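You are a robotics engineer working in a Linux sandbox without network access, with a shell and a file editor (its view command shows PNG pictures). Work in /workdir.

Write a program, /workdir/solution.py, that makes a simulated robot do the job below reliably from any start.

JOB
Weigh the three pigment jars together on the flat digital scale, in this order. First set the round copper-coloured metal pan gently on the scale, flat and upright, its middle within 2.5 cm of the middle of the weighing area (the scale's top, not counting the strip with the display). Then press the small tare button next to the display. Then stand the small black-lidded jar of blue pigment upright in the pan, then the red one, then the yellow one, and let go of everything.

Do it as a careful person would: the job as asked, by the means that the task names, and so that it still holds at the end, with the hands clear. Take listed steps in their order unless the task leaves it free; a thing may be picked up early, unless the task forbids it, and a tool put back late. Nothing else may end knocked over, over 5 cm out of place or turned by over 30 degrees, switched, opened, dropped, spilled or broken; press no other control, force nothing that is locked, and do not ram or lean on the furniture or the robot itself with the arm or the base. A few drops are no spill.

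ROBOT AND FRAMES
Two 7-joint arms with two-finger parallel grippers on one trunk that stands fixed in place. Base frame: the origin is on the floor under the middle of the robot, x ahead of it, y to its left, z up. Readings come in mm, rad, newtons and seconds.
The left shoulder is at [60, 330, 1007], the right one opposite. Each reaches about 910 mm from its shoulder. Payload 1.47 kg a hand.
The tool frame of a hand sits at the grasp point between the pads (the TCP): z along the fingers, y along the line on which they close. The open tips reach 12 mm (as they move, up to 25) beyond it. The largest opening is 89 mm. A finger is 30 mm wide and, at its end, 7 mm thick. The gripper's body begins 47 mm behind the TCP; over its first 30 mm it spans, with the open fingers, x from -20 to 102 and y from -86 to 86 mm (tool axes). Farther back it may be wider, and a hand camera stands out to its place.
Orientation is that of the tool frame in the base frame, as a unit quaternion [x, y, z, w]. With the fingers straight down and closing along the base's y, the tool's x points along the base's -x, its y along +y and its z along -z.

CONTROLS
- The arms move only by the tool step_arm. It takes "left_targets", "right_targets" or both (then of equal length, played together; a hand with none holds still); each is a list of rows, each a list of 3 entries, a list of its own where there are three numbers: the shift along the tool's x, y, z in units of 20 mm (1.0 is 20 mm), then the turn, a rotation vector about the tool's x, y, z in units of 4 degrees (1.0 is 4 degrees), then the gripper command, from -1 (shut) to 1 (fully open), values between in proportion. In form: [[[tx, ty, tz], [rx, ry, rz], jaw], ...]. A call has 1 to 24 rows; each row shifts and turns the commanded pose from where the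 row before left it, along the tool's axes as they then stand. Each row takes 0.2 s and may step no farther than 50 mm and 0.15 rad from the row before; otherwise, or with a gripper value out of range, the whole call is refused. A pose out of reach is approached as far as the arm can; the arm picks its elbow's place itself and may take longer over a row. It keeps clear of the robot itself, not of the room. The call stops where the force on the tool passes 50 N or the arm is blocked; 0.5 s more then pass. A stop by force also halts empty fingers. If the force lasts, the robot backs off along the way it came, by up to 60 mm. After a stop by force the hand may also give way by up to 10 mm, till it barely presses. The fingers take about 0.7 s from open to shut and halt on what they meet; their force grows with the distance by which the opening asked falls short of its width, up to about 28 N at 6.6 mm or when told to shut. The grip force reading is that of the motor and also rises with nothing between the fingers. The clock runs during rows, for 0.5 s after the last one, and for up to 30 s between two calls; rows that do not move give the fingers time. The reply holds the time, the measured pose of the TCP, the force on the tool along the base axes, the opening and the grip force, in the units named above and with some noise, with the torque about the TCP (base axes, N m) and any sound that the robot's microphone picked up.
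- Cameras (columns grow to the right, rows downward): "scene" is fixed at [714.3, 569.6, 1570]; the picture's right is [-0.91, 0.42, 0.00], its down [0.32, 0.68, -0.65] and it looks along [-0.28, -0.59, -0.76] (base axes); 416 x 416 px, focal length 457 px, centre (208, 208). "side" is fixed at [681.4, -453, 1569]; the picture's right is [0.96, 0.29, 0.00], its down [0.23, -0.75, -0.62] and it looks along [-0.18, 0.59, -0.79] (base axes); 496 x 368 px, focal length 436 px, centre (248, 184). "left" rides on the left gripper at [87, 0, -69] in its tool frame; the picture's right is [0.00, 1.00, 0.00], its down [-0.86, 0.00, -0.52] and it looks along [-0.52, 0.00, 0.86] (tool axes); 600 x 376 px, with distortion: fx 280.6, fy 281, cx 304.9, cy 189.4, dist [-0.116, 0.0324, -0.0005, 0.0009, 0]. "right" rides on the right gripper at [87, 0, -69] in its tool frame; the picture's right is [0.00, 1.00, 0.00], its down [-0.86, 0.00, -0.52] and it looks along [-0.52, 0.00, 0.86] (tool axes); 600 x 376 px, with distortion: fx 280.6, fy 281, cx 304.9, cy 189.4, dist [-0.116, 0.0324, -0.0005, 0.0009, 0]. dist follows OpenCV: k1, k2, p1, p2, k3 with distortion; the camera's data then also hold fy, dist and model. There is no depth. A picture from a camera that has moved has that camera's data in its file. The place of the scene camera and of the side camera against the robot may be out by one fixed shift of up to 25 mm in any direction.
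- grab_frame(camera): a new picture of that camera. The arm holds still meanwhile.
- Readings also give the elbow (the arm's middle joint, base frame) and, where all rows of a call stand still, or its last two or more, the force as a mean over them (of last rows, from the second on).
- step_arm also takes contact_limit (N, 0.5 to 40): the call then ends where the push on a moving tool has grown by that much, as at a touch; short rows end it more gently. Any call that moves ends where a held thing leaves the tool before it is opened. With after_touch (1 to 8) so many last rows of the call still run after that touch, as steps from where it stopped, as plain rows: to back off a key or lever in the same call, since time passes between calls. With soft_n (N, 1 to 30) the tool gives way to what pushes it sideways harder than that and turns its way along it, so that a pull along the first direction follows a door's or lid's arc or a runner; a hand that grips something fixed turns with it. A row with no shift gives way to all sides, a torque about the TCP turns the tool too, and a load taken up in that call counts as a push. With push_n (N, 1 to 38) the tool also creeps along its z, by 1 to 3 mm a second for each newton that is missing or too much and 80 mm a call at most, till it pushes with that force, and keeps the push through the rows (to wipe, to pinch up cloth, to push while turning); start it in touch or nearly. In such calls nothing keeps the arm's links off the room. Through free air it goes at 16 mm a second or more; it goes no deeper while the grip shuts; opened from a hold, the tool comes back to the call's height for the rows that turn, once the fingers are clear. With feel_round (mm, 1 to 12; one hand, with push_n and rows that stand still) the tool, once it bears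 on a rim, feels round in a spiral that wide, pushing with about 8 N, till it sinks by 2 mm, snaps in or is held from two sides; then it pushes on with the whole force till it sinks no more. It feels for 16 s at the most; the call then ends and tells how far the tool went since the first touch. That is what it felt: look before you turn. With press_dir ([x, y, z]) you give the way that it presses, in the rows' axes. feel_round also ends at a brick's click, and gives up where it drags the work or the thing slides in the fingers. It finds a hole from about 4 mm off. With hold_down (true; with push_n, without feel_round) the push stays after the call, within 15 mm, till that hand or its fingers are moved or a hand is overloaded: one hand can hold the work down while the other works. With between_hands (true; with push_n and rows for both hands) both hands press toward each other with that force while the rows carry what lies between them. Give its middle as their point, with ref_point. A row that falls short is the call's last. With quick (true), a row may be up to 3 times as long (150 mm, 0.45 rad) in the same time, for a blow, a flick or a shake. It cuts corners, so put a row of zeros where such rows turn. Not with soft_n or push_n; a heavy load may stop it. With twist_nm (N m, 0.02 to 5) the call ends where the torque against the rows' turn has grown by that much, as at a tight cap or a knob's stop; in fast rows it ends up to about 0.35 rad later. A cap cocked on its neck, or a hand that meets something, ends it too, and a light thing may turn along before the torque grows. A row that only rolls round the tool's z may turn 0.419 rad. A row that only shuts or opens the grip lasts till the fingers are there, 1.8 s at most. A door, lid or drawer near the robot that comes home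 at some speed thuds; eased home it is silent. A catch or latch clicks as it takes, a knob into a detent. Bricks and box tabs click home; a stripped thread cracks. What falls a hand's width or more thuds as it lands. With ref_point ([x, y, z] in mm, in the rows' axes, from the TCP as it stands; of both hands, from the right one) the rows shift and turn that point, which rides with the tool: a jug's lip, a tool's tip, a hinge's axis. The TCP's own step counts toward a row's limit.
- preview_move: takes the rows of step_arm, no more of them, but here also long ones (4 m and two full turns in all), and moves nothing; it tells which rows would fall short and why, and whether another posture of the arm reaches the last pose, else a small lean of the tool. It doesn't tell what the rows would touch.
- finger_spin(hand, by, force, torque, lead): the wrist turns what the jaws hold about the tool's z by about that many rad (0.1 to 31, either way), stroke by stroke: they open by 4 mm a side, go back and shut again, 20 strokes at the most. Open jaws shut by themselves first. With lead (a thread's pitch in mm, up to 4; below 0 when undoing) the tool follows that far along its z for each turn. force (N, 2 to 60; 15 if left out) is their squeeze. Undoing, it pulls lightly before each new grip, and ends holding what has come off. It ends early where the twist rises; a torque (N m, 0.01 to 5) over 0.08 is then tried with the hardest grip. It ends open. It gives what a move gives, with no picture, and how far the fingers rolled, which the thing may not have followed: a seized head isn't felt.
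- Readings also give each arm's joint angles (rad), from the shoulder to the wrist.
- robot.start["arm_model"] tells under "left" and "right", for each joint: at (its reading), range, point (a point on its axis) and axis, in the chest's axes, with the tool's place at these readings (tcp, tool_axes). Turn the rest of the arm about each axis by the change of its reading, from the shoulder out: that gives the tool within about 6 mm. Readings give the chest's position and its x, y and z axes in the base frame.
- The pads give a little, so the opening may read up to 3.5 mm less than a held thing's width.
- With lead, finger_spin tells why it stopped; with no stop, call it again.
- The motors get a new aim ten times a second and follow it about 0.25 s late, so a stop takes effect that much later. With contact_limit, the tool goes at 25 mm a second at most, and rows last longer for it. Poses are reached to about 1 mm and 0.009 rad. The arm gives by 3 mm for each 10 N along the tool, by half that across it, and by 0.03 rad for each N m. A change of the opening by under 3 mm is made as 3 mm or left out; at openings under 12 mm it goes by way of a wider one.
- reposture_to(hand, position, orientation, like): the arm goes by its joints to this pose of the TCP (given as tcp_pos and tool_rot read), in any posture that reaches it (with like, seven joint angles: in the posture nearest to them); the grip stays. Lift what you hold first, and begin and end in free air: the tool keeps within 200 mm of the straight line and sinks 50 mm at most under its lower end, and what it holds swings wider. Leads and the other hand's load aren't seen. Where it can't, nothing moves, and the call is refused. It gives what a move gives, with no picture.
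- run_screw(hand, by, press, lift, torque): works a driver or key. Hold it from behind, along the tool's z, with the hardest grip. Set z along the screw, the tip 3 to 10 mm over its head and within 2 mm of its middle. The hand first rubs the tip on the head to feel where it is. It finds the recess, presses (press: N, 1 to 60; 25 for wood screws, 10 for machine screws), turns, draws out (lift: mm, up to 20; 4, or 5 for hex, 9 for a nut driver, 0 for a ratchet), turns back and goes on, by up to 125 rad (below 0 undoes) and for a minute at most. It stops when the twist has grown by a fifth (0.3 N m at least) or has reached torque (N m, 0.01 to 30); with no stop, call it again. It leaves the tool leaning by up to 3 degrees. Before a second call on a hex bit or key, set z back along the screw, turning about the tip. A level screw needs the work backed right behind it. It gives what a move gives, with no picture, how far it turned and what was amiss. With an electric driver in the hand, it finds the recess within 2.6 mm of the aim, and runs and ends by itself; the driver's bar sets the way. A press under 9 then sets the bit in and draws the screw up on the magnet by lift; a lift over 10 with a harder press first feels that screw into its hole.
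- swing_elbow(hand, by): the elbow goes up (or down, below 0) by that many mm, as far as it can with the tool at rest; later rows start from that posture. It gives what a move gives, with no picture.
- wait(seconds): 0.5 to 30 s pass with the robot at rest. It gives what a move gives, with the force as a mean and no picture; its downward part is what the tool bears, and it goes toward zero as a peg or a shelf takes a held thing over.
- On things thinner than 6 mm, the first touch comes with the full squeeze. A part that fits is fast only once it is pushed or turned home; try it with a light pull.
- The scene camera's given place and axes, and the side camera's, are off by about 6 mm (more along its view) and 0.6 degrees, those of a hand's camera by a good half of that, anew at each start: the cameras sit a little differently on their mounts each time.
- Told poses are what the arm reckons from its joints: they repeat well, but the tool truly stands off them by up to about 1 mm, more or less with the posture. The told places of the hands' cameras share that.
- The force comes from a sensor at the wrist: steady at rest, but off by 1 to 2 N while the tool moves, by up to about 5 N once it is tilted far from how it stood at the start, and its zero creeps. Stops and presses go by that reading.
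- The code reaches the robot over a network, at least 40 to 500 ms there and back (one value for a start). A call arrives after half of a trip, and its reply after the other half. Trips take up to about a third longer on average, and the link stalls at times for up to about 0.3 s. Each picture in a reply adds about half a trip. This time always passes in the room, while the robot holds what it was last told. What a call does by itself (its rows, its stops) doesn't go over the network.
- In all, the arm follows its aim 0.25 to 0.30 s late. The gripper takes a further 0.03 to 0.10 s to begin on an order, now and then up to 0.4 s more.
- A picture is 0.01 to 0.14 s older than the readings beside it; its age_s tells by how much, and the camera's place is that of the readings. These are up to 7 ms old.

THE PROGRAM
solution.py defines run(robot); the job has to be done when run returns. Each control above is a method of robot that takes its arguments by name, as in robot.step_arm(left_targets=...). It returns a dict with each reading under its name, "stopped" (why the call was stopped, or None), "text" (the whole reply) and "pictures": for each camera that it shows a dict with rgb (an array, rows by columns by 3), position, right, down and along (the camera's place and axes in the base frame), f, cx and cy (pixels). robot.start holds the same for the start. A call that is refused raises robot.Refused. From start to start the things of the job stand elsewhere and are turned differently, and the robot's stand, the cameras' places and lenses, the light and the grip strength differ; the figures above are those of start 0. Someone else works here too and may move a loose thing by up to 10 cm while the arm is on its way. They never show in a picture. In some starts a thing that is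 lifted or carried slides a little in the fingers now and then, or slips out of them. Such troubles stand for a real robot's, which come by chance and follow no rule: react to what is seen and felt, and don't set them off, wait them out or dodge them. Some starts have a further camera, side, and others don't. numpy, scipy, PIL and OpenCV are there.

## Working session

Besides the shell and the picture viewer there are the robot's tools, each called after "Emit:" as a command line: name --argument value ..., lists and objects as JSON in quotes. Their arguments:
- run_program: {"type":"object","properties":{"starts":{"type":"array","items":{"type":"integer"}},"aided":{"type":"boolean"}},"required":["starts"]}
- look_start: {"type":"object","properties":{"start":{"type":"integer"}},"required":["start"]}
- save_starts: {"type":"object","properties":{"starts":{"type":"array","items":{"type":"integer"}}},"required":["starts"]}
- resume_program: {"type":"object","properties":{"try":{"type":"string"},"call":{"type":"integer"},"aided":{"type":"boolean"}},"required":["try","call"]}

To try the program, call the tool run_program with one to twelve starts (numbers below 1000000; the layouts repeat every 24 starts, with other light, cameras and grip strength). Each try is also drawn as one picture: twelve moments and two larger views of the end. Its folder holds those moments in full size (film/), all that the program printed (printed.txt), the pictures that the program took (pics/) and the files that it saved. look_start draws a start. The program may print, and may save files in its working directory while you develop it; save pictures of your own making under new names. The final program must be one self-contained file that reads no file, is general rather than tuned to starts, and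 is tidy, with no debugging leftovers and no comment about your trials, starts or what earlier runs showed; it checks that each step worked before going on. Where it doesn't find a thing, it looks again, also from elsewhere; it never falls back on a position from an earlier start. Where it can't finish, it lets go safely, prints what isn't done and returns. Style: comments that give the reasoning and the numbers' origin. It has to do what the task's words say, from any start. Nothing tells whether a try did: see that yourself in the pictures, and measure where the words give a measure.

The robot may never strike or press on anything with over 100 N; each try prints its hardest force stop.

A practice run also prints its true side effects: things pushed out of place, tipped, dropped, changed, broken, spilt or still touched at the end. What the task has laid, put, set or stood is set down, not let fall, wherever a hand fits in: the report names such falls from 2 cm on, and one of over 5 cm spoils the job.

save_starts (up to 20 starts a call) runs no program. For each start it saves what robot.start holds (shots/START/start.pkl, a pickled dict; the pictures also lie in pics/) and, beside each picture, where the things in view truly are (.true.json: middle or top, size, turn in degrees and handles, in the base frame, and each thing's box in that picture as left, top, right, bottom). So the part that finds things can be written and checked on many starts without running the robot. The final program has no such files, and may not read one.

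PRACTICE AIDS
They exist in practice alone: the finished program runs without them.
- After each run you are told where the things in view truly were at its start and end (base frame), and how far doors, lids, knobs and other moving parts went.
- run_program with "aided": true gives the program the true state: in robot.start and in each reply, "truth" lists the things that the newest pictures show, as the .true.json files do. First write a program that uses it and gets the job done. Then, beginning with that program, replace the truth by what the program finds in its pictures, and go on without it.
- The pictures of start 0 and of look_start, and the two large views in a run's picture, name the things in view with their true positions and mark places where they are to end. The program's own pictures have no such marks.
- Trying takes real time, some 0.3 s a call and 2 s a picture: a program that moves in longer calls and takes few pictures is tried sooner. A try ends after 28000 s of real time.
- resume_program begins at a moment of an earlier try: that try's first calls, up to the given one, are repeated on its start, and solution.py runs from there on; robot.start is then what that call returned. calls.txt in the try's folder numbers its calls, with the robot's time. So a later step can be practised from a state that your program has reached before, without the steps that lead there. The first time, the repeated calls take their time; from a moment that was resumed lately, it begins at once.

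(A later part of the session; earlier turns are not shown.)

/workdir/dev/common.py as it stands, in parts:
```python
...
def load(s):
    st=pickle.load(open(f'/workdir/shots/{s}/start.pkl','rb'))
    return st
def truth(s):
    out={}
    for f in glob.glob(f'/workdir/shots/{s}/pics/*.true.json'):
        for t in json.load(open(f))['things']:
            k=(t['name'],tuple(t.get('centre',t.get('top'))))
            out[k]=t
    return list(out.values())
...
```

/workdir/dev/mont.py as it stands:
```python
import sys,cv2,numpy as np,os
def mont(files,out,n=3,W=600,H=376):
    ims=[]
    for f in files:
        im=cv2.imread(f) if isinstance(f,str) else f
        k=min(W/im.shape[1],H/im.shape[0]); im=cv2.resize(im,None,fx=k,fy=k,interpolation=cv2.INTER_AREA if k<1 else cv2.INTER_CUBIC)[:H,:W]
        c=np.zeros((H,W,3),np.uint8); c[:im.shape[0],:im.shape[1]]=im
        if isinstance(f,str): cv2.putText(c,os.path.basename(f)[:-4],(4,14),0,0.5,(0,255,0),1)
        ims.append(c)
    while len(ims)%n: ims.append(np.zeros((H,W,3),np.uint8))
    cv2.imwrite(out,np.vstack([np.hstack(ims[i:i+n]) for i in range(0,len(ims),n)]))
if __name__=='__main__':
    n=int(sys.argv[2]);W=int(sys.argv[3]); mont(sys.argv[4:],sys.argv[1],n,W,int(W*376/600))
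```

Emit:
run_program --starts '[0,1,2,3,4,5,6,7,8,9,10,22]' --aided true

```text
start 0: the program ran to its end; ended at 15 s after 10 calls; force stops 0; side effects: none; picture: runs/005_start0/film.png
truly, at the start (base frame, mm): warmer pan middle [433.0, -115.0, 810.0], turned 95.0 degrees; kitchen scale pan top [718.0, -72.0, 798.0], turned -90.0 degrees; kitchen scale tare button middle [614.0, -127.0, 799.0], slid to -0.0 (shut 0.0, open 2.0); pigment jar middle [704.0, 207.0, 816.0], turned 12.0 degrees; warmer pan top [433.0, -115.0, 786.0], turned 95.0 degrees; pigment jar middle [421.0, 66.0, 816.0], turned 177.0 degrees; pigment jar middle [548.0, 306.0, 816.0], turned -26.0 degrees; flat brush middle [409.0, 258.0, 892.0], turned -69.0 degrees; round brush middle [417.0, 267.0, 887.0], turned -68.0 degrees; flat brush middle [396.0, 263.0, 878.0], turned -71.0 degrees; brush tin middle [400.0, 283.0, 842.0], turned 90.0 degrees; mixing bowl middle [500.0, -342.0, 806.0], turned 90.0 degrees; kitchen scale middle [700.0, -72.0, 789.0], turned -90.0 degrees
truly, at the end (base frame, mm): warmer pan middle [433.0, -115.0, 810.0], turned 95.0 degrees; kitchen scale pan top [718.0, -72.0, 798.0], turned -90.0 degrees; kitchen scale tare button middle [614.0, -127.0, 799.0], slid to -0.0 (shut 0.0, open 2.0); pigment jar middle [704.0, 207.0, 816.0], turned 12.0 degrees; warmer pan top [433.0, -115.0, 786.0], turned 95.0 degrees; pigment jar middle [421.0, 66.0, 816.0], turned 177.0 degrees; pigment jar middle [548.0, 306.0, 816.0], turned -26.0 degrees; kitchen scale middle [700.0, -72.0, 789.0], turned -90.0 degrees; flat brush middle [409.0, 258.0, 892.0], turned -69.0 degrees; round brush middle [417.0, 267.0, 887.0], turned -68.0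 degrees; flat brush middle [396.0, 263.0, 878.0], turned -71.0 degrees; mixing bowl middle [500.0, -342.0, 806.0], turned 90.0 degrees; paint tube middle [731.0, -412.0, 792.0], turned -177.0 degrees; brush tin middle [400.0, 283.0, 842.0], turned 90.0 degrees
truly, parts that move: kitchen scale tare button slides from 0 (shut) to 2 (open) mm: -0 at the start, -0 to -0 on the way, -0 at the end

start 1: the program ran to its end; ended at 16 s after 10 calls; force stops 0; side effects: none; picture: runs/005_start1/film.png
truly, at the start (base frame, mm): warmer pan middle [338.0, -215.0, 810.0], turned -16.0 degrees; kitchen scale pan top [668.0, -182.0, 798.0], turned -90.0 degrees; kitchen scale tare button middle [564.0, -237.0, 799.0], slid to -0.0 (shut 0.0, open 2.0); pigment jar middle [504.0, 4.0, 816.0], turned 73.0 degrees; warmer pan top [338.0, -215.0, 786.0], turned -16.0 degrees; pigment jar middle [688.0, 25.0, 816.0], turned -75.0 degrees; pigment jar middle [525.0, 218.0, 816.0], turned 164.0 degrees; flat brush middle [359.0, 148.0, 892.0], turned -69.0 degrees; round brush middle [367.0, 157.0, 887.0], turned -68.0 degrees; flat brush middle [346.0, 153.0, 878.0], turned -71.0 degrees; mixing bowl middle [450.0, -452.0, 806.0], turned 90.0 degrees; brush tin middle [350.0, 173.0, 842.0], turned 90.0 degrees; kitchen scale middle [650.0, -182.0, 789.0], turned -90.0 degrees; paint tube middle [681.0, -522.0, 792.0], turned -177.0 degrees; paint tube middle [686.0, -592.0, 792.0], turned 177.0 degrees
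truly, at the end (base frame, mm): warmer pan middle [338.0, -215.0, 810.0], turned -16.0 degrees; kitchen scale pan top [668.0, -182.0, 798.0], turned -90.0 degrees; kitchen scale tare button middle [564.0, -237.0, 799.0], slid to -0.0 (shut 0.0, open 2.0); pigment jar middle [504.0, 4.0, 816.0], turned 73.0 degrees; warmer pan top [338.0, -215.0, 786.0], turned -16.0 degrees; pigment jar middle [688.0, 25.0, 816.0], turned -75.0 degrees; pigment jar middle [525.0, 218.0, 816.0], turned 164.0 degrees; kitchen scale middle [650.0, -182.0, 789.0], turned -90.0 degrees; round brush middle [367.0, 157.0, 887.0], turned -68.0 degrees; flat brush middle [359.0, 148.0, 892.0], turned -69.0 degrees; flat brush middle [346.0, 153.0, 878.0], turned -71.0 degrees; brush tin middle [350.0, 173.0, 842.0], turned 90.0 degrees
truly, parts that move: kitchen scale tare button slides from 0 (shut) to 2 (open) mm: -0 at the start, -0 to -0 on the way, -0 at the end

start 2: the program ran to its end; ended at 16 s after 10 calls; force stops 0; side effects: none; picture: runs/005_start2/film.png
truly, at the start (base frame, mm): warmer pan middle [342.0, -154.0, 810.0], turned 59.0 degrees; kitchen scale pan top [667.0, -150.0, 798.0], turned -90.0 degrees; kitchen scale tare button middle [563.0, -205.0, 799.0], slid to -0.0 (shut 0.0, open 2.0); pigment jar middle [638.0, 116.0, 816.0], turned 149.0 degrees; warmer pan top [342.0, -154.0, 786.0], turned 59.0 degrees; pigment jar middle [637.0, 257.0, 816.0], turned 113.0 degrees; pigment jar middle [493.0, 152.0, 816.0], turned -170.0 degrees; flat brush middle [358.0, 180.0, 892.0], turned -69.0 degrees; round brush middle [367.0, 189.0, 887.0], turned -68.0 degrees; flat brush middle [345.0, 185.0, 878.0], turned -71.0 degrees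; brush tin middle [349.0, 205.0, 842.0], turned 90.0 degrees; kitchen scale middle [649.0, -150.0, 789.0], turned -90.0 degrees; mixing bowl middle [449.0, -420.0, 806.0], turned 90.0 degrees
truly, at the end (base frame, mm): warmer pan middle [342.0, -154.0, 810.0], turned 59.0 degrees; kitchen scale pan top [667.0, -150.0, 798.0], turned -90.0 degrees; kitchen scale tare button middle [563.0, -205.0, 799.0], slid to -0.0 (shut 0.0, open 2.0); pigment jar middle [638.0, 116.0, 816.0], turned 149.0 degrees; warmer pan top [342.0, -154.0, 786.0], turned 59.0 degrees; pigment jar middle [637.0, 257.0, 816.0], turned 113.0 degrees; pigment jar middle [493.0, 152.0, 816.0], turned -170.0 degrees; kitchen scale middle [649.0, -150.0, 789.0], turned -90.0 degrees; round brush middle [367.0, 189.0, 887.0], turned -68.0 degrees; flat brush middle [358.0, 180.0, 892.0], turned -69.0 degrees; flat brush middle [345.0, 185.0, 878.0], turned -71.0 degrees; brush tin middle [349.0, 205.0, 842.0], turned 90.0 degrees
truly, parts that move: kitchen scale tare button slides from 0 (shut) to 2 (open) mm: -0 at the start, -0 to -0 on the way, -0 at the end

start 3: the program ran to its end; ended at 11 s after 10 calls; force stops 0; side effects: none; picture: runs/005_start3/film.png
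truly, at the start (base frame, mm): warmer pan middle [344.0, -45.0, 810.0], turned 21.0 degrees; kitchen scale pan top [668.0, -6.0, 798.0], turned -90.0 degrees; kitchen scale tare button middle [564.0, -61.0, 799.0], slid to -0.0 (shut 0.0, open 2.0); pigment jar middle [436.0, 143.0, 816.0], turned 11.0 degrees; warmer pan top [344.0, -45.0, 786.0], turned 21.0 degrees; pigment jar middle [719.0, 217.0, 816.0], turned 131.0 degrees; pigment jar middle [589.0, 155.0, 816.0], turned -167.0 degrees; flat brush middle [359.0, 324.0, 892.0], turned -69.0 degrees; round brush middle [368.0, 333.0, 887.0], turned -68.0 degrees; flat brush middle [346.0, 329.0, 878.0], turned -71.0 degrees; brush tin middle [350.0, 349.0, 842.0], turned 90.0 degrees; mixing bowl middle [450.0, -276.0, 806.0], turned 90.0 degrees; kitchen scale middle [650.0, -6.0, 789.0], turned -90.0 degrees
truly, at the end (base frame, mm): warmer pan middle [344.0, -45.0, 810.0], turned 21.0 degrees; kitchen scale pan top [668.0, -6.0, 798.0], turned -90.0 degrees; kitchen scale tare button middle [564.0, -61.0, 799.0], slid to -0.0 (shut 0.0, open 2.0); pigment jar middle [436.0, 143.0, 816.0], turned 11.0 degrees; warmer pan top [344.0, -45.0, 786.0], turned 21.0 degrees; pigment jar middle [719.0, 217.0, 816.0], turned 131.0 degrees; pigment jar middle [589.0, 155.0, 816.0], turned -167.0 degrees; kitchen scale middle [650.0, -6.0, 789.0], turned -90.0 degrees; paint tube middle [681.0, -346.0, 792.0], turned -177.0 degrees; mixing bowl middle [450.0, -276.0, 806.0], turned 90.0 degrees; paint tube middle [686.0, -416.0, 792.0], turned 177.0 degrees; flat brush middle [359.0, 324.0, 892.0], turned -69.0 degrees; round brush middle [368.0, 333.0, 887.0], turned -68.0 degrees; flat brush middle [346.0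, 329.0, 878.0], turned -71.0 degrees
truly, parts that move: kitchen scale tare button slides from 0 (shut) to 2 (open) mm: -0 at the start, -0 to -0 on the way, -0 at the end

start 4: the program ran to its end; ended at 12 s after 10 calls; force stops 0; side effects: none; picture: runs/005_start4/film.png
truly, at the start (base frame, mm): warmer pan middle [364.0, -225.0, 810.0], turned 106.0 degrees; kitchen scale pan top [668.0, -224.0, 798.0], turned -90.0 degrees; kitchen scale tare button middle [564.0, -279.0, 799.0], slid to -0.0 (shut 0.0, open 2.0); pigment jar middle [456.0, -16.0, 816.0], turned 71.0 degrees; warmer pan top [364.0, -225.0, 786.0], turned 106.0 degrees; pigment jar middle [660.0, -61.0, 816.0], turned 121.0 degrees; pigment jar middle [700.0, 187.0, 816.0], turned -66.0 degrees; flat brush middle [359.0, 106.0, 892.0], turned -69.0 degrees; round brush middle [368.0, 115.0, 887.0], turned -68.0 degrees; flat brush middle [346.0, 111.0, 878.0], turned -71.0 degrees; brush tin middle [350.0, 131.0, 842.0], turned 90.0 degrees; mixing bowl middle [450.0, -494.0, 806.0], turned 90.0 degrees; kitchen scale middle [650.0, -224.0, 789.0], turned -90.0 degrees; paint tube middle [681.0, -564.0, 792.0], turned -177.0 degrees; paint tube middle [686.0, -634.0, 792.0], turned 177.0 degrees
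truly, at the end (base frame, mm): warmer pan middle [364.0, -225.0, 810.0], turned 106.0 degrees; kitchen scale pan top [668.0, -224.0, 798.0], turned -90.0 degrees; kitchen scale tare button middle [564.0, -279.0, 799.0], slid to -0.0 (shut 0.0, open 2.0); pigment jar middle [456.0, -16.0, 816.0], turned 71.0 degrees; warmer pan top [364.0, -225.0, 786.0], turned 106.0 degrees; pigment jar middle [660.0, -61.0, 816.0], turned 121.0 degrees; pigment jar middle [700.0, 187.0, 816.0], turned -66.0 degrees; kitchen scale middle [650.0, -224.0, 789.0], turned -90.0 degrees; round brush middle [368.0, 115.0, 887.0], turned -68.0 degrees; flat brush middle [359.0, 106.0, 892.0], turned -69.0 degrees; flat brush middle [346.0, 111.0, 878.0], turned -71.0 degrees; brush tin middle [350.0, 131.0, 842.0], turned 90.0 degrees
truly, parts that move: kitchen scale tare button slides from 0 (shut) to 2 (open) mm: -0 at the start, -0 to -0 on the way, -0 at the end

start 5: the program ran to its end; ended at 12 s after 10 calls; force stops 0; side effects: none; picture: runs/005_start5/film.png
truly, at the start (base frame, mm): warmer pan middle [377.0, -144.0, 810.0], turned 16.0 degrees; kitchen scale pan top [712.0, -150.0, 798.0], turned -90.0 degrees; kitchen scale tare button middle [608.0, -205.0, 799.0], slid to -0.0 (shut 0.0, open 2.0); pigment jar middle [690.0, 125.0, 816.0], turned -174.0 degrees; warmer pan top [377.0, -144.0, 786.0], turned 16.0 degrees; pigment jar middle [811.0, 73.0, 816.0], turned 110.0 degrees; pigment jar middle [687.0, 267.0, 816.0], turned 166.0 degrees; flat brush middle [403.0, 180.0, 892.0], turned -69.0 degrees; round brush middle [411.0, 189.0, 887.0], turned -68.0 degrees; flat brush middle [390.0, 185.0, 878.0], turned -71.0 degrees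; brush tin middle [394.0, 205.0, 842.0], turned 90.0 degrees; mixing bowl middle [494.0, -420.0, 806.0], turned 90.0 degrees; kitchen scale middle [694.0, -150.0, 789.0], turned -90.0 degrees
truly, at the end (base frame, mm): warmer pan middle [377.0, -144.0, 810.0], turned 16.0 degrees; kitchen scale pan top [712.0, -150.0, 798.0], turned -90.0 degrees; kitchen scale tare button middle [608.0, -205.0, 799.0], slid to -0.0 (shut 0.0, open 2.0); pigment jar middle [690.0, 125.0, 816.0], turned -174.0 degrees; warmer pan top [377.0, -144.0, 786.0], turned 16.0 degrees; pigment jar middle [811.0, 73.0, 816.0], turned 110.0 degrees; pigment jar middle [687.0, 267.0, 816.0], turned 166.0 degrees; kitchen scale middle [694.0, -150.0, 789.0], turned -90.0 degrees; round brush middle [411.0, 189.0, 887.0], turned -68.0 degrees; flat brush middle [403.0, 180.0, 892.0], turned -69.0 degrees; flat brush middle [390.0, 185.0, 878.0], turned -71.0 degrees; brush tin middle [394.0, 205.0, 842.0], turned 90.0 degrees; mixing bowl middle [494.0, -420.0, 806.0], turned 90.0 degrees
truly, parts that move: kitchen scale tare button slides from 0 (shut) to 2 (open) mm: -0 at the start, -0 to -0 on the way, -0 at the end

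start 6: the program ran to its end; ended at 14 s after 10 calls; force stops 0; side effects: none; picture: runs/005_start6/film.png
truly, at the start (base frame, mm): warmer pan middle [295.0, -53.0, 810.0], turned 95.0 degrees; kitchen scale pan top [668.0, -188.0, 798.0], turned -90.0 degrees; kitchen scale tare button middle [564.0, -243.0, 799.0], slid to -0.0 (shut 0.0, open 2.0); pigment jar middle [365.0, -223.0, 816.0], turned -95.0 degrees; warmer pan top [295.0, -53.0, 786.0], turned 95.0 degrees; pigment jar middle [599.0, 205.0, 816.0], turned 139.0 degrees; pigment jar middle [441.0, 29.0, 816.0], turned 2.0 degrees; flat brush middle [359.0, 142.0, 892.0], turned -69.0 degrees; round brush middle [367.0, 151.0, 887.0], turned -68.0 degrees; flat brush middle [346.0, 147.0, 878.0], turned -71.0 degrees; brush tin middle [350.0, 167.0, 842.0], turned 90.0 degrees; mixing bowl middle [450.0, -458.0, 806.0], turned 90.0 degrees; kitchen scale middle [650.0, -188.0, 789.0], turned -90.0 degrees; paint tube middle [681.0, -528.0, 792.0], turned -177.0 degrees; paint tube middle [686.0, -598.0, 792.0], turned 177.0 degrees
truly, at the end (base frame, mm): warmer pan middle [295.0, -53.0, 810.0], turned 95.0 degrees; kitchen scale pan top [668.0, -188.0, 798.0], turned -90.0 degrees; kitchen scale tare button middle [564.0, -243.0, 799.0], slid to -0.0 (shut 0.0, open 2.0); pigment jar middle [365.0, -223.0, 816.0], turned -95.0 degrees; warmer pan top [295.0, -53.0, 786.0], turned 95.0 degrees; pigment jar middle [599.0, 205.0, 816.0], turned 139.0 degrees; pigment jar middle [441.0, 29.0, 816.0], turned 2.0 degrees; kitchen scale middle [650.0, -188.0, 789.0], turned -90.0 degrees; round brush middle [367.0, 151.0, 887.0], turned -68.0 degrees; flat brush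 middle [359.0, 142.0, 892.0], turned -69.0 degrees; flat brush middle [346.0, 147.0, 878.0], turned -71.0 degrees; brush tin middle [350.0, 167.0, 842.0], turned 90.0 degrees
truly, parts that move: kitchen scale tare button slides from 0 (shut) to 2 (open) mm: -0 at the start, -0 to -0 on the way, -0 at the end

start 7: the program ran to its end; ended at 14 s after 10 calls; force stops 0; side effects: none; picture: runs/005_start7/film.png
truly, at the start (base frame, mm): warmer pan middle [408.0, 1.0, 810.0], turned -67.0 degrees; kitchen scale pan top [668.0, 34.0, 798.0], turned -90.0 degrees; kitchen scale tare button middle [564.0, -21.0, 799.0], slid to -0.0 (shut 0.0, open 2.0); pigment jar middle [638.0, 171.0, 816.0], turned -6.0 degrees; warmer pan top [408.0, 1.0, 786.0], turned -67.0 degrees; pigment jar middle [552.0, 310.0, 816.0], turned 114.0 degrees; pigment jar middle [350.0, 197.0, 816.0], turned -92.0 degrees; flat brush middle [359.0, 364.0, 892.0], turned -69.0 degrees; round brush middle [368.0, 373.0, 887.0], turned -68.0 degrees; flat brush middle [346.0, 369.0, 878.0], turned -71.0 degrees; mixing bowl middle [450.0, -236.0, 806.0], turned 90.0 degrees; brush tin middle [350.0, 389.0, 842.0], turned 90.0 degrees; kitchen scale middle [650.0, 34.0, 789.0], turned -90.0 degrees
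truly, at the end (base frame, mm): warmer pan middle [408.0, 1.0, 810.0], turned -67.0 degrees; kitchen scale pan top [668.0, 34.0, 798.0], turned -90.0 degrees; kitchen scale tare button middle [564.0, -21.0, 799.0], slid to -0.0 (shut 0.0, open 2.0); pigment jar middle [638.0, 171.0, 816.0], turned -6.0 degrees; warmer pan top [408.0, 1.0, 786.0], turned -67.0 degrees; pigment jar middle [552.0, 310.0, 816.0], turned 114.0 degrees; pigment jar middle [350.0, 197.0, 816.0], turned -92.0 degrees; kitchen scale middle [650.0, 34.0, 789.0], turned -90.0 degrees; paint tube middle [681.0, -306.0, 792.0], turned -177.0 degrees; paint tube middle [686.0, -376.0, 792.0], turned 177.0 degrees; mixing bowl middle [450.0, -236.0, 806.0], turned 90.0 degrees; paint tube middle [728.0, -446.0, 792.0], turned -166.0 degrees; flat brush middle [359.0, 364.0, 892.0], turned -69.0 degrees; round brush middle [368.0, 373.0, 887.0], turned -68.0 degrees
truly, parts that move: kitchen scale tare button slides from 0 (shut) to 2 (open) mm: -0 at the start, -0 to -0 on the way, -0 at the end

start 8: the program ran to its end; ended at 13 s after 10 calls; force stops 0; side effects: none; picture: runs/005_start8/film.png
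truly, at the start (base frame, mm): warmer pan middle [339.0, -174.0, 810.0], turned 168.0 degrees; kitchen scale pan top [668.0, -108.0, 798.0], turned -90.0 degrees; kitchen scale tare button middle [564.0, -163.0, 799.0], slid to -0.0 (shut 0.0, open 2.0); pigment jar middle [636.0, 154.0, 816.0], turned -99.0 degrees; warmer pan top [339.0, -174.0, 786.0], turned 168.0 degrees; pigment jar middle [654.0, 305.0, 816.0], turned -117.0 degrees; pigment jar middle [564.0, 255.0, 816.0], turned -76.0 degrees; flat brush middle [359.0, 222.0, 892.0], turned -69.0 degrees; round brush middle [367.0, 231.0, 887.0], turned -68.0 degrees; flat brush middle [346.0, 227.0, 878.0], turned -71.0 degrees; brush tin middle [350.0, 247.0, 842.0], turned 90.0 degrees; mixing bowl middle [450.0, -378.0, 806.0], turned 90.0 degrees; kitchen scale middle [650.0, -108.0, 789.0], turned -90.0 degrees; paint tube middle [681.0, -448.0, 792.0], turned -177.0 degrees
truly, at the end (base frame, mm): warmer pan middle [339.0, -174.0, 810.0], turned 168.0 degrees; kitchen scale pan top [668.0, -108.0, 798.0], turned -90.0 degrees; kitchen scale tare button middle [564.0, -163.0, 799.0], slid to -0.0 (shut 0.0, open 2.0); pigment jar middle [636.0, 154.0, 816.0], turned -99.0 degrees; warmer pan top [339.0, -174.0, 786.0], turned 168.0 degrees; pigment jar middle [654.0, 305.0, 816.0], turned -117.0 degrees; pigment jar middle [564.0, 255.0, 816.0], turned -76.0 degrees; kitchen scale middle [650.0, -108.0, 789.0], turned -90.0 degrees; round brush middle [367.0, 231.0, 887.0], turned -68.0 degrees; flat brush middle [359.0, 222.0, 892.0], turned -69.0 degrees; flat brush middle [346.0, 227.0, 878.0], turned -71.0 degrees; paint tube middle [681.0, -448.0, 792.0], turned -177.0 degrees; brush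 tin middle [350.0, 247.0, 842.0], turned 90.0 degrees; mixing bowl middle [450.0, -378.0, 806.0], turned 90.0 degrees
truly, parts that move: kitchen scale tare button slides from 0 (shut) to 2 (open) mm: -0 at the start, -0 to -0 on the way, -0 at the end

start 9: the program ran to its end; ended at 14 s after 10 calls; force stops 0; side effects: none; picture: runs/005_start9/film.png
truly, at the start (base frame, mm): warmer pan middle [291.0, -107.0, 810.0], turned -91.0 degrees; kitchen scale pan top [668.0, -41.0, 798.0], turned -90.0 degrees; kitchen scale tare button middle [564.0, -96.0, 799.0], slid to -0.0 (shut 0.0, open 2.0); pigment jar middle [508.0, 117.0, 816.0], turned 3.0 degrees; warmer pan top [291.0, -107.0, 786.0], turned -91.0 degrees; pigment jar middle [748.0, 202.0, 816.0], turned -68.0 degrees; pigment jar middle [641.0, 112.0, 816.0], turned -137.0 degrees; flat brush middle [359.0, 289.0, 892.0], turned -69.0 degrees; round brush middle [368.0, 298.0, 887.0], turned -68.0 degrees; flat brush middle [346.0, 294.0, 878.0], turned -71.0 degrees; brush tin middle [350.0, 314.0, 842.0], turned 90.0 degrees; mixing bowl middle [450.0, -311.0, 806.0], turned 90.0 degrees; kitchen scale middle [650.0, -41.0, 789.0], turned -90.0 degrees
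truly, at the end (base frame, mm): warmer pan middle [291.0, -107.0, 810.0], turned -91.0 degrees; kitchen scale pan top [668.0, -41.0, 798.0], turned -90.0 degrees; kitchen scale tare button middle [564.0, -96.0, 799.0], slid to -0.0 (shut 0.0, open 2.0); pigment jar middle [508.0, 117.0, 816.0], turned 3.0 degrees; warmer pan top [291.0, -107.0, 786.0], turned -91.0 degrees; pigment jar middle [748.0, 202.0, 816.0], turned -68.0 degrees; pigment jar middle [641.0, 112.0, 816.0], turned -137.0 degrees; kitchen scale middle [650.0, -41.0, 789.0], turned -90.0 degrees; paint tube middle [681.0, -381.0, 792.0], turned -177.0 degrees; flat brush middle [359.0, 289.0, 892.0], turned -69.0 degrees; round brush middle [368.0, 298.0, 887.0], turned -68.0 degrees; mixing bowl middle [450.0, -311.0, 806.0], turned 90.0 degrees; paint tube middle [686.0, -451.0, 792.0], turned 177.0 degrees
truly, parts that move: kitchen scale tare button slides from 0 (shut) to 2 (open) mm: -0 at the start, -0 to -0 on the way, -0 at the end

start 10: the program ran to its end; ended at 14 s after 10 calls; force stops 0; side effects: none; picture: runs/005_start10/film.png
truly, at the start (base frame, mm): warmer pan middle [350.0, -225.0, 810.0], turned 110.0 degrees; kitchen scale pan top [685.0, -250.0, 798.0], turned -90.0 degrees; kitchen scale tare button middle [581.0, -305.0, 799.0], slid to -0.0 (shut 0.0, open 2.0); pigment jar middle [459.0, -28.0, 816.0], turned -156.0 degrees; warmer pan top [350.0, -225.0, 786.0], turned 110.0 degrees; pigment jar middle [738.0, 131.0, 816.0], turned -11.0 degrees; pigment jar middle [605.0, -54.0, 816.0], turned -63.0 degrees; flat brush middle [376.0, 80.0, 892.0], turned -69.0 degrees; round brush middle [385.0, 89.0, 887.0], turned -68.0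 degrees; flat brush middle [363.0, 85.0, 878.0], turned -71.0 degrees; brush tin middle [367.0, 105.0, 842.0], turned 90.0 degrees; mixing bowl middle [467.0, -520.0, 806.0], turned 90.0 degrees; kitchen scale middle [667.0, -250.0, 789.0], turned -90.0 degrees
truly, at the end (base frame, mm): warmer pan middle [350.0, -225.0, 810.0], turned 110.0 degrees; kitchen scale pan top [685.0, -250.0, 798.0], turned -90.0 degrees; kitchen scale tare button middle [581.0, -305.0, 799.0], slid to -0.0 (shut 0.0, open 2.0); pigment jar middle [459.0, -28.0, 816.0], turned -156.0 degrees; warmer pan top [350.0, -225.0, 786.0], turned 110.0 degrees; pigment jar middle [738.0, 131.0, 816.0], turned -11.0 degrees; pigment jar middle [605.0, -54.0, 816.0], turned -63.0 degrees; kitchen scale middle [667.0, -250.0, 789.0], turned -90.0 degrees; round brush middle [385.0, 89.0, 887.0], turned -68.0 degrees; flat brush middle [376.0, 80.0, 892.0], turned -69.0 degrees; flat brush middle [363.0, 85.0, 878.0], turned -71.0 degrees; brush tin middle [367.0, 105.0, 842.0], turned 90.0 degrees
truly, parts that move: kitchen scale tare button slides from 0 (shut) to 2 (open) mm: -0 at the start, -0 to -0 on the way, -0 at the end

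start 22: the program ran to its end; ended at 13 s after 10 calls; force stops 0; side effects: none; picture: runs/005_start22/film.png
truly, at the start (base frame, mm): warmer pan middle [471.0, -336.0, 810.0], turned -90.0 degrees; kitchen scale pan top [718.0, -290.0, 798.0], turned -90.0 degrees; kitchen scale tare button middle [614.0, -345.0, 799.0], slid to -0.0 (shut 0.0, open 2.0); pigment jar middle [383.0, -93.0, 816.0], turned -48.0 degrees; warmer pan top [471.0, -336.0, 786.0], turned -90.0 degrees; pigment jar middle [643.0, -146.0, 816.0], turned -86.0 degrees; pigment jar middle [527.0, 113.0, 816.0], turned -86.0 degrees; flat brush middle [409.0, 40.0, 892.0], turned -69.0 degrees; round brush middle [418.0, 49.0, 887.0], turned -68.0 degrees; flat brush middle [396.0, 45.0, 878.0], turned -71.0 degrees; brush tin middle [400.0, 65.0, 842.0], turned 90.0 degrees; mixing bowl middle [500.0, -560.0, 806.0], turned 90.0 degrees
truly, at the end (base frame, mm): warmer pan middle [471.0, -336.0, 810.0], turned -90.0 degrees; kitchen scale pan top [718.0, -290.0, 798.0], turned -90.0 degrees; kitchen scale tare button middle [614.0, -345.0, 799.0], slid to -0.0 (shut 0.0, open 2.0); pigment jar middle [383.0, -93.0, 816.0], turned -48.0 degrees; warmer pan top [471.0, -336.0, 786.0], turned -90.0 degrees; pigment jar middle [643.0, -146.0, 816.0], turned -86.0 degrees; pigment jar middle [527.0, 113.0, 816.0], turned -86.0 degrees; kitchen scale middle [700.0, -290.0, 789.0], turned -90.0 degrees; round brush middle [418.0, 49.0, 887.0], turned -68.0 degrees; flat brush middle [409.0, 40.0, 892.0], turned -69.0 degrees; flat brush middle [396.0, 45.0, 878.0], turned -71.0 degrees; brush tin middle [400.0, 65.0, 842.0], turned 90.0 degrees
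truly, parts that move: kitchen scale tare button slides from 0 (shut) to 2 (open) mm: -0 at the start, -0 to -0 on the way, -0 at the end
```

```bash
cd /workdir; cat >> dev/common.py <<'E'
import cv2, os
def runpics(d,cams=('left','right')):
    out=[]
    for f in sorted(glob.glob(f'{d}/pics/*.png')):
        n,c=os.path.basename(f)[:-4].split('_')[:2]
        if c not in cams: continue
        p=json.load(open(f[:-4]+'.json'))
        p={k:(np.array(v) if isinstance(v,list) else v) for k,v in p.items()}
        p['rgb']=cv2.imread(f)[...,::-1].copy(); p['name']=os.path.basename(f)[:-4]; p['cam']=c
        out.append(p)
    return out
def things(s):
    T=truth(s%24)+(truth(s%24+24) if s%24<16 else [])
    g=lambda n,k='centre':[np.array(t[k]) for t in T if t['name']==n and k in t]
    jars=None
    for ss in (s%24,s%24+24):
      for f in glob.glob(f'/workdir/shots/{ss}/pics/*.true.json'):
        j=[np.array(t['centre']) for t in json.load(open(f))['things'] if t['name']=='pigment jar']
        if len(j)==3: jars=j
    return dict(pan=g('warmer pan')[0],area=g('kitchen scale pan','top')[0],tin=g('brush tin')[0],bowl=g('mixing bowl')[0],blue=jars[0],red=jars[1],yellow=jars[2])
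E
cat > dev/cal0.py <<'E'
import sys,time; sys.path.insert(0,'/workdir/dev')
from common import *
from itertools import combinations
from scipy.optimize import least_squares
from scipy.spatial.transform import Rotation as Rot
class View:
    def __init__(s,p,mount):
        s.rgb=p['rgb'];s.side=p['cam'];s.mount=mount;s.name=p['name']
        s.p0=p['position'];s.A0=np.array([p['right'],p['down'],p['along']]).T
        s.K=np.array([[p['f'],0,p['cx']],[0,p.get('fy',p['f']),p['cy']],[0,0,1]]);s.dist=np.array(p.get('dist',np.zeros(5)),float)
    def place(s):
        return s.p0+s.A0@s.mount[:3], s.A0@cv2.Rodrigues(s.mount[3:])[0]
    def rays(s,px):
        return np.c_[cv2.undistortPointsIter(np.float64(px).reshape(-1,1,2),s.K,s.dist,None,None,(3,30,1e-6))[:,0],np.ones(len(px))]
    def hit(s,r,z):
        p,A=s.place();d=r@A.T;return p+d*((z-p[2])/d[:,2:])
    def project(s,P):
        p,A=s.place();c=(P-p)@A;x,y=c[...,0]/c[...,2],c[...,1]/c[...,2];r=x*x+y*y;k1,k2,p1,p2,k3=s.dist
        g=1+r*(k1+r*(k2+r*k3))
        return np.stack([s.K[0,0]*(x*g+2*p1*x*y+p2*(r+2*x*x))+s.K[0,2],s.K[1,1]*(y*g+p1*(r+2*y*y)+2*p2*x*y)+s.K[1,2]],-1)
def calib(V,M):
    sift=cv2.SIFT_create(1200,contrastThreshold=0.015,enable_precise_upscale=True);F=[]
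    for v in V:
        g=v.rgb.astype(np.float32)@np.float32([.1,.4,.5]);g=np.uint8(np.clip(g*100/np.median(g),0,255))
        k,d=sift.detectAndCompute(g,None);F.append((v.rays([a.pt for a in k]),d))
    pairs=[];Z=[]
    for i,j in combinations(range(len(V)),2):
        m=np.array([(a.queryIdx,a.trainIdx) for a,b in cv2.BFMatcher().knnMatch(F[i][1],F[j][1],2) if a.distance<0.8*b.distance])
        if len(m): pairs.append((V[i],V[j],F[i][0][m[:,0]],F[j][0][m[:,1]]))
    miss=lambda z:np.vstack([(a.hit(r,z)-b.hit(q,z))[:,:2] for a,b,r,q in pairs])
    z=max(np.arange(600,950,4.),key=lambda z:(np.linalg.norm(miss(z),axis=1)<12).sum())
    x=np.r_[np.zeros(12),z];sg=np.tile([3,3,3,.005,.005,.005],2)
    for gate in(20,5,2.5):
        keep=np.linalg.norm(miss(x[12]),axis=1)<gate
        def f(x):
            M['left'][:],M['right'][:]=(x[:12]*sg).reshape(2,6)
            return np.r_[miss(x[12])[keep].ravel()/1.0,x[:12]*1.5]
        x=least_squares(f,x,loss='soft_l1').x;r=f(x)
    return x[12],keep.sum(),np.std(r[:-12])
def get(d):
    M={'left':np.zeros(6),'right':np.zeros(6)};V=[View(p,M[p['cam']]) for p in runpics(d)]
    return V,M,calib(V[:8],M)
if __name__=='__main__':
  for d in sorted(glob.glob('runs/005_*')):
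    t=time.time();V,M,r=get(d)
    print(d[9:],np.round(r,2),*[(M[h][:3].round(1),np.degrees(M[h][3:]).round(2)) for h in M],round(time.time()-t,1))
E
python3 dev/cal0.py | sed 's/array//g'; python3 dev/mont.py dev/a.png 3 500 $(ls runs/005_start6/pics/*.png | tail -6) $(ls runs/005_start5/pics/*.png | tail -3)
```

```text
start0 [7.803e+02 1.162e+03 7.300e-01] (([3.4, 2.9, 1.6]), ([-0.1 , -0.29,  0.16])) (([0.9, 1.6, 1.3]), ([ 0.04,  0.14, -0.16])) 3.0
start1 [7.7944e+02 1.3560e+03 7.4000e-01] (([ 4.7,  4.9, -3.2]), ([ 0.29, -0.16,  0.64])) (([  1. ,  -3. , -11.1]), ([-0.19, -0.05,  0.11])) 2.5
start10 [7.799e+02 1.190e+03 7.600e-01] (([ 5.7,  2.8, -6.6]), ([-0.11, -0.5 , -0.13])) (([ 1. ,  1.3, -2.1]), ([-0.14,  0.56, -0.  ])) 2.5
start2 [7.8032e+02 1.6790e+03 7.1000e-01] (([0.1, 2.2, 6.8]), ([-0.22, -0.16,  0.08])) (([ 0.2,  4.7, -1.9]), ([0.2 , 0.11, 0.11])) 2.6
start22 [7.7902e+02 1.1790e+03 8.2000e-01] (([-0.5,  4.1,  4.2]), ([ 0.03,  0.18, -0.05])) (([1.9, 0.9, 3.5]), ([0.03, 0.01, 0.25])) 2.2
start3 [7.7982e+02 1.7520e+03 8.3000e-01] (([ 0.9,  1.2, -3.6]), ([-0.03, -0.24,  0.09])) (([-1.5,  3. ,  0.8]), ([0.12, 0.12, 0.04])) 2.3
start4 [7.7703e+02 1.3560e+03 9.3000e-01] (([-1.3,  4.5,  3.7]), ([-0.03, -0.34,  0.22])) (([ 1.3, -4.5,  6.9]), ([-0.42, -0.04,  0.28])) 2.5
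start5 [7.7928e+02 1.9700e+03 7.4000e-01] (([ 0.9,  2.2, -1.1]), ([-0.18, -0.18,  0.51])) (([-0.2,  1.1,  6.5]), ([-0.04, -0.13,  0.04])) 3.5
start6 [7.8037e+02 2.1460e+03 7.0000e-01] (([ 1.2, -1.2,  5.3]), ([-0.01,  0.17,  0.03])) (([ 0.9, -0.5, -3.8]), ([0.26, 0.1 , 0.05])) 2.7
start7 [7.7917e+02 2.0190e+03 7.4000e-01] (([0.2, 0. , 4.6]), ([-0.04, -0.56,  0.13])) (([  2.8,  -3.8, -10.6]), ([0.42, 0.18, 0.14])) 3.1
start8 [7.8061e+02 1.6890e+03 7.1000e-01] (([-3.6,  0.3,  2.7]), ([-0.48,  0.09, -0.09])) (([2.3, 0.3, 2.9]), ([0.05, 0.13, 0.14])) 3.1
start9 [7.7959e+02 1.7590e+03 8.8000e-01] (([-0.3, -0.7,  4.8]), ([ 0.12, -0.18, -0.37])) (([2.1, 2.9, 7.3]), ([0.3 , 0.05, 0.16])) 2.9
```

View /workdir/dev/a.png

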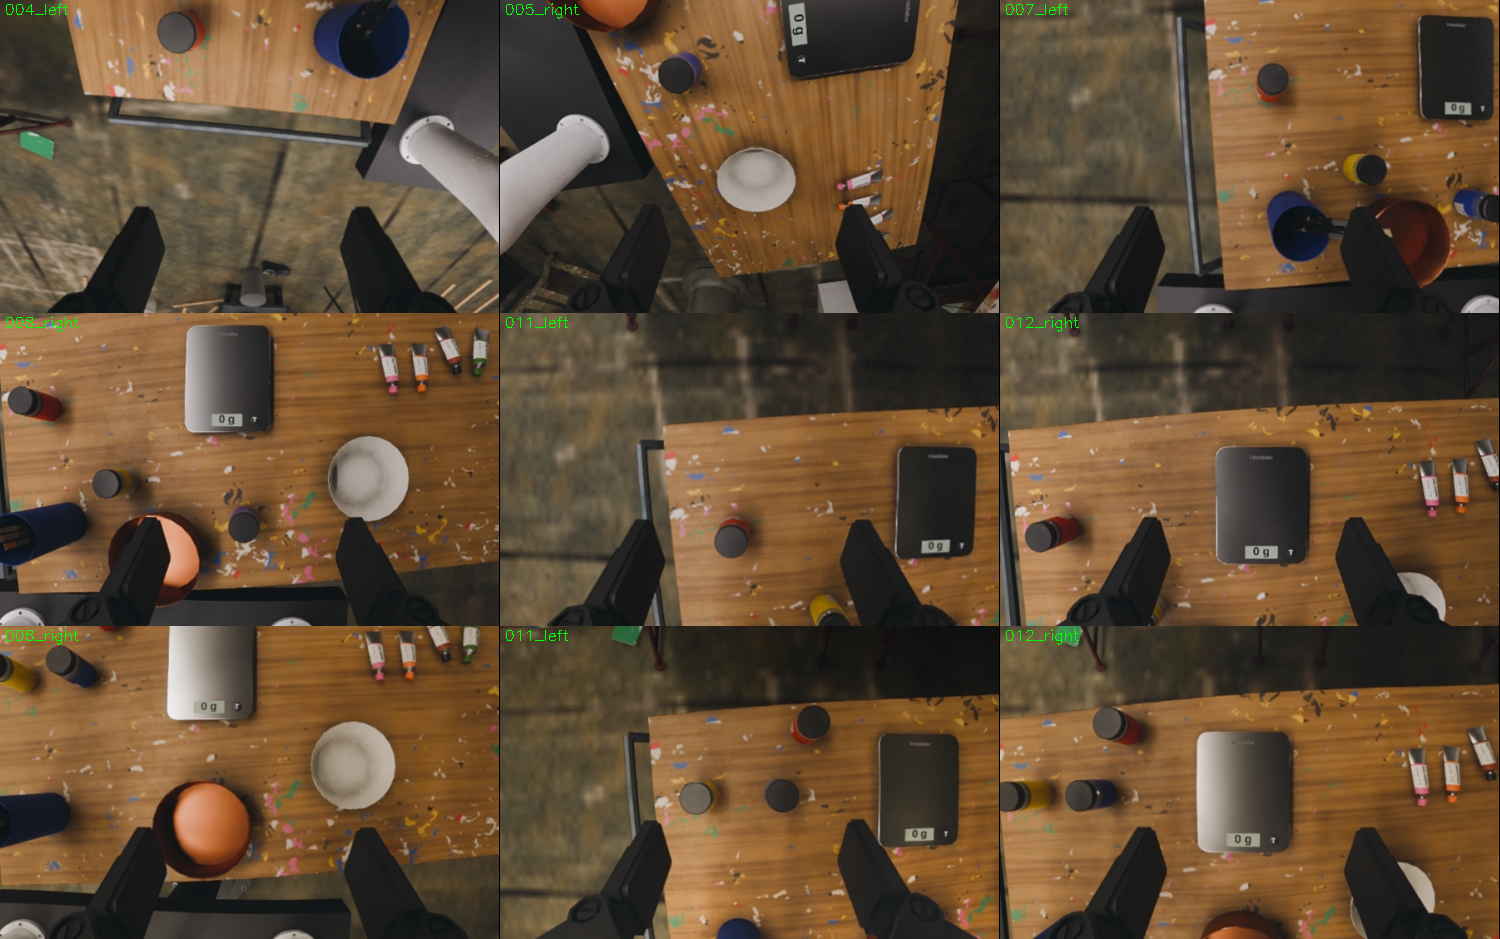

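```bash
cd /workdir; cat > dev/shape.py <<'E'
from cal0 import *
import pickle
D={}
for d in sorted(glob.glob('runs/005_*')):
    s=int(d.split('start')[1]);V,M,r=get(d);D[s]=(V,M,r)
pickle.dump({s:(M,r) for s,(V,M,r) in D.items()},open('dev/cal005.pkl','wb'))
def samp(v,P):
    px=v.project(P).astype(np.float32);return cv2.remap(v.rgb,px[...,0],px[...,1],cv2.INTER_CUBIC)
M=D[0][1];V={p['name']:View(p,M[p['cam']]) for p in runpics('runs/003_start0')};T=things(0)
def ortho(v,c,z,h,k):
    a=np.arange(h,-h,-1/k);X,Y=np.meshgrid(a,a,indexing='ij');im=samp(v,np.stack([X+c[0],Y+c[1],X*0+z],-1))
    for t in range(-h//10*10,h,10):
        i=int((h-t)*k);im[i:i+1,:6+6*(t%50==0)]=(0,255,0);im[:6+6*(t%50==0),i:i+1]=(0,255,0)
    return im
def circ(v,im,c,r,z,k,o):
    a=np.linspace(0,6.28,60);px=v.project(np.c_[c[0]+r*np.cos(a),c[1]+r*np.sin(a),a*0+z])
    for p in ((px-o+.5)*k).astype(int): cv2.circle(im,tuple(p),1,(0,255,0),-1)
a=ortho(V['013_right'],T['area']-[18,0,0],798,125,2)
v=V['016_right'];b=cv2.resize(v.rgb[57:307,178:428],None,fx=2,fy=2,interpolation=2);circ(v,b,T['pan'],90,840,2,[178,57]);circ(v,b,T['pan'],78,786,2,[178,57])
v=V['067_right'];c=cv2.resize(v.rgb[126:376,178:428],None,fx=2,fy=2,interpolation=2)
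for r,z in[(27,852),(27,838),(28,828),(28,781)]:circ(v,c,T['red'],r,z,2,[178,126])
sc=np.full((500,500,3),255,np.uint8);sc2=sc.copy();sc3=sc.copy()
rng=np.random.default_rng(0)
for s,(VV,M,r) in D.items():
    T=things(s)
    for v in VV:
        v.rgb=cv2.GaussianBlur(v.rgb,(0,0),.8);p,A=v.place()
        def S(P):
            px=v.project(P);ok=(px[:,0]>3)&(px[:,0]<596)&(px[:,1]>3)&(px[:,1]<225)&(((P-p)@A)[:,2]>0.5*np.linalg.norm(P-p,axis=1))
            return samp(v,P[None])[0][ok].astype(float)
        n=60;w=S(T['area']+np.c_[rng.uniform(-430,130,600),rng.uniform(-500,400,600),np.zeros(600)-18]);ref=np.median(w,0)
        if v.name[:3] in('007','008'):print(s,v.side,ref,np.log(ref[:2]/ref[1:]).round(2),end=' | ')
        def disc(c,r0,r1,z):
            a=rng.uniform(0,6.28,n);r=np.sqrt(rng.uniform(r0*r0,r1*r1,n));return np.c_[c[0]+r*np.cos(a),c[1]+r*np.sin(a),a*0+z]
        L=[(w[:150],(0,160,0)),(S(disc(T['pan'],0,86,840)),(255,0,255)),(S(disc(T['area'],0,65,798)),(0,200,200))]
        for k,col in(('blue',(0,0,255)),('red',(255,0,0)),('yellow',(220,180,0))):
            L.append((S(disc(T[k],0,23,852))[:20],(0,0,0)))
            if np.linalg.norm((p-T[k])[:2])>170:
                an=np.arctan2(*(p-T[k])[1::-1])+rng.uniform(-1,1,n);L.append((S(np.c_[T[k][0]+28*np.cos(an),T[k][1]+28*np.sin(an),rng.uniform(788,820,n)]),col))
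        for c_,col in L:
            l=np.log(c_*np.array([160,110,60])/ref+8);u,vv=l[:,0]-l[:,1],l[:,1]-l[:,2];b_=l[:,1]-np.log(118)
            for im,x,y in((sc,(u+.6)*160,(2.2-vv)*140),(sc2,(u+.6)*160,(1-b_)*140),(sc3,(vv+1.3)*140,(1-b_)*140)):
                im[np.clip(y,0,499).astype(int),np.clip(x,0,499).astype(int)]=col
for t in np.arange(-2,2.1,.5):
    for im,x,y in((sc,(t+.6)*160,(2.2-t)*140),(sc2,(t+.6)*160,(1-t)*140),(sc3,(t+1.3)*140,(1-t)*140)):
        cv2.putText(im,f'|{t}',(int(x),495),0,.4,(0,0,0));cv2.putText(im,f'_{t}',(0,int(y)),0,.4,(0,0,0))
cv2.imwrite('dev/a.png',np.vstack([np.hstack([a,b,c]),np.hstack([sc,sc2,sc3])])[...,::-1])
E
python3 dev/shape.py
```

```text
0 left [153. 112.  59.] [0.31 0.64] | 1 left [170. 112.  56.] [0.42 0.69] | 10 left [134.5  91.   46. ] [0.39 0.68] | 10 right [150. 101.  53.] [0.4  0.64] | 2 left [132.  95.  46.] [0.33 0.73] | 22 left [162. 102.  49.] [0.46 0.73] | 22 right [182. 104.  46.] [0.56 0.82] | 3 left [159. 113.  65.] [0.34 0.55] | 3 right [149. 113.  72.] [0.28 0.45] | 4 left [131.   87.5  46. ] [0.4  0.64] | 4 right [143. 100.  62.] [0.36 0.48] | 5 left [118.5  77.   34. ] [0.43 0.82] | 5 right [136.   93.5  52. ] [0.37 0.59] | 6 left [130.5  86.   41. ] [0.42 0.74] | 6 right [138.  96.  59.] [0.36 0.49] | 7 left [165.  108.5  53.5] [0.42 0.71] | 7 right [178. 123.  74.] [0.37 0.51] | 8 left [164. 121.  69.] [0.3  0.56] | 8 right [168. 132.  88.] [0.24 0.41] | 9 left [110.  78.  38.] [0.34 0.72] | 9 right [145. 106.  65.] [0.31 0.49] | 
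numpy/_core/fromnumeric.py:3860: RuntimeWarning: Mean of empty slice.
  return _methods._mean(a, axis=axis, dtype=dtype,
numpy/_core/_methods.py:136: RuntimeWarning: invalid value encountered in divide
  ret = um.true_divide(
```

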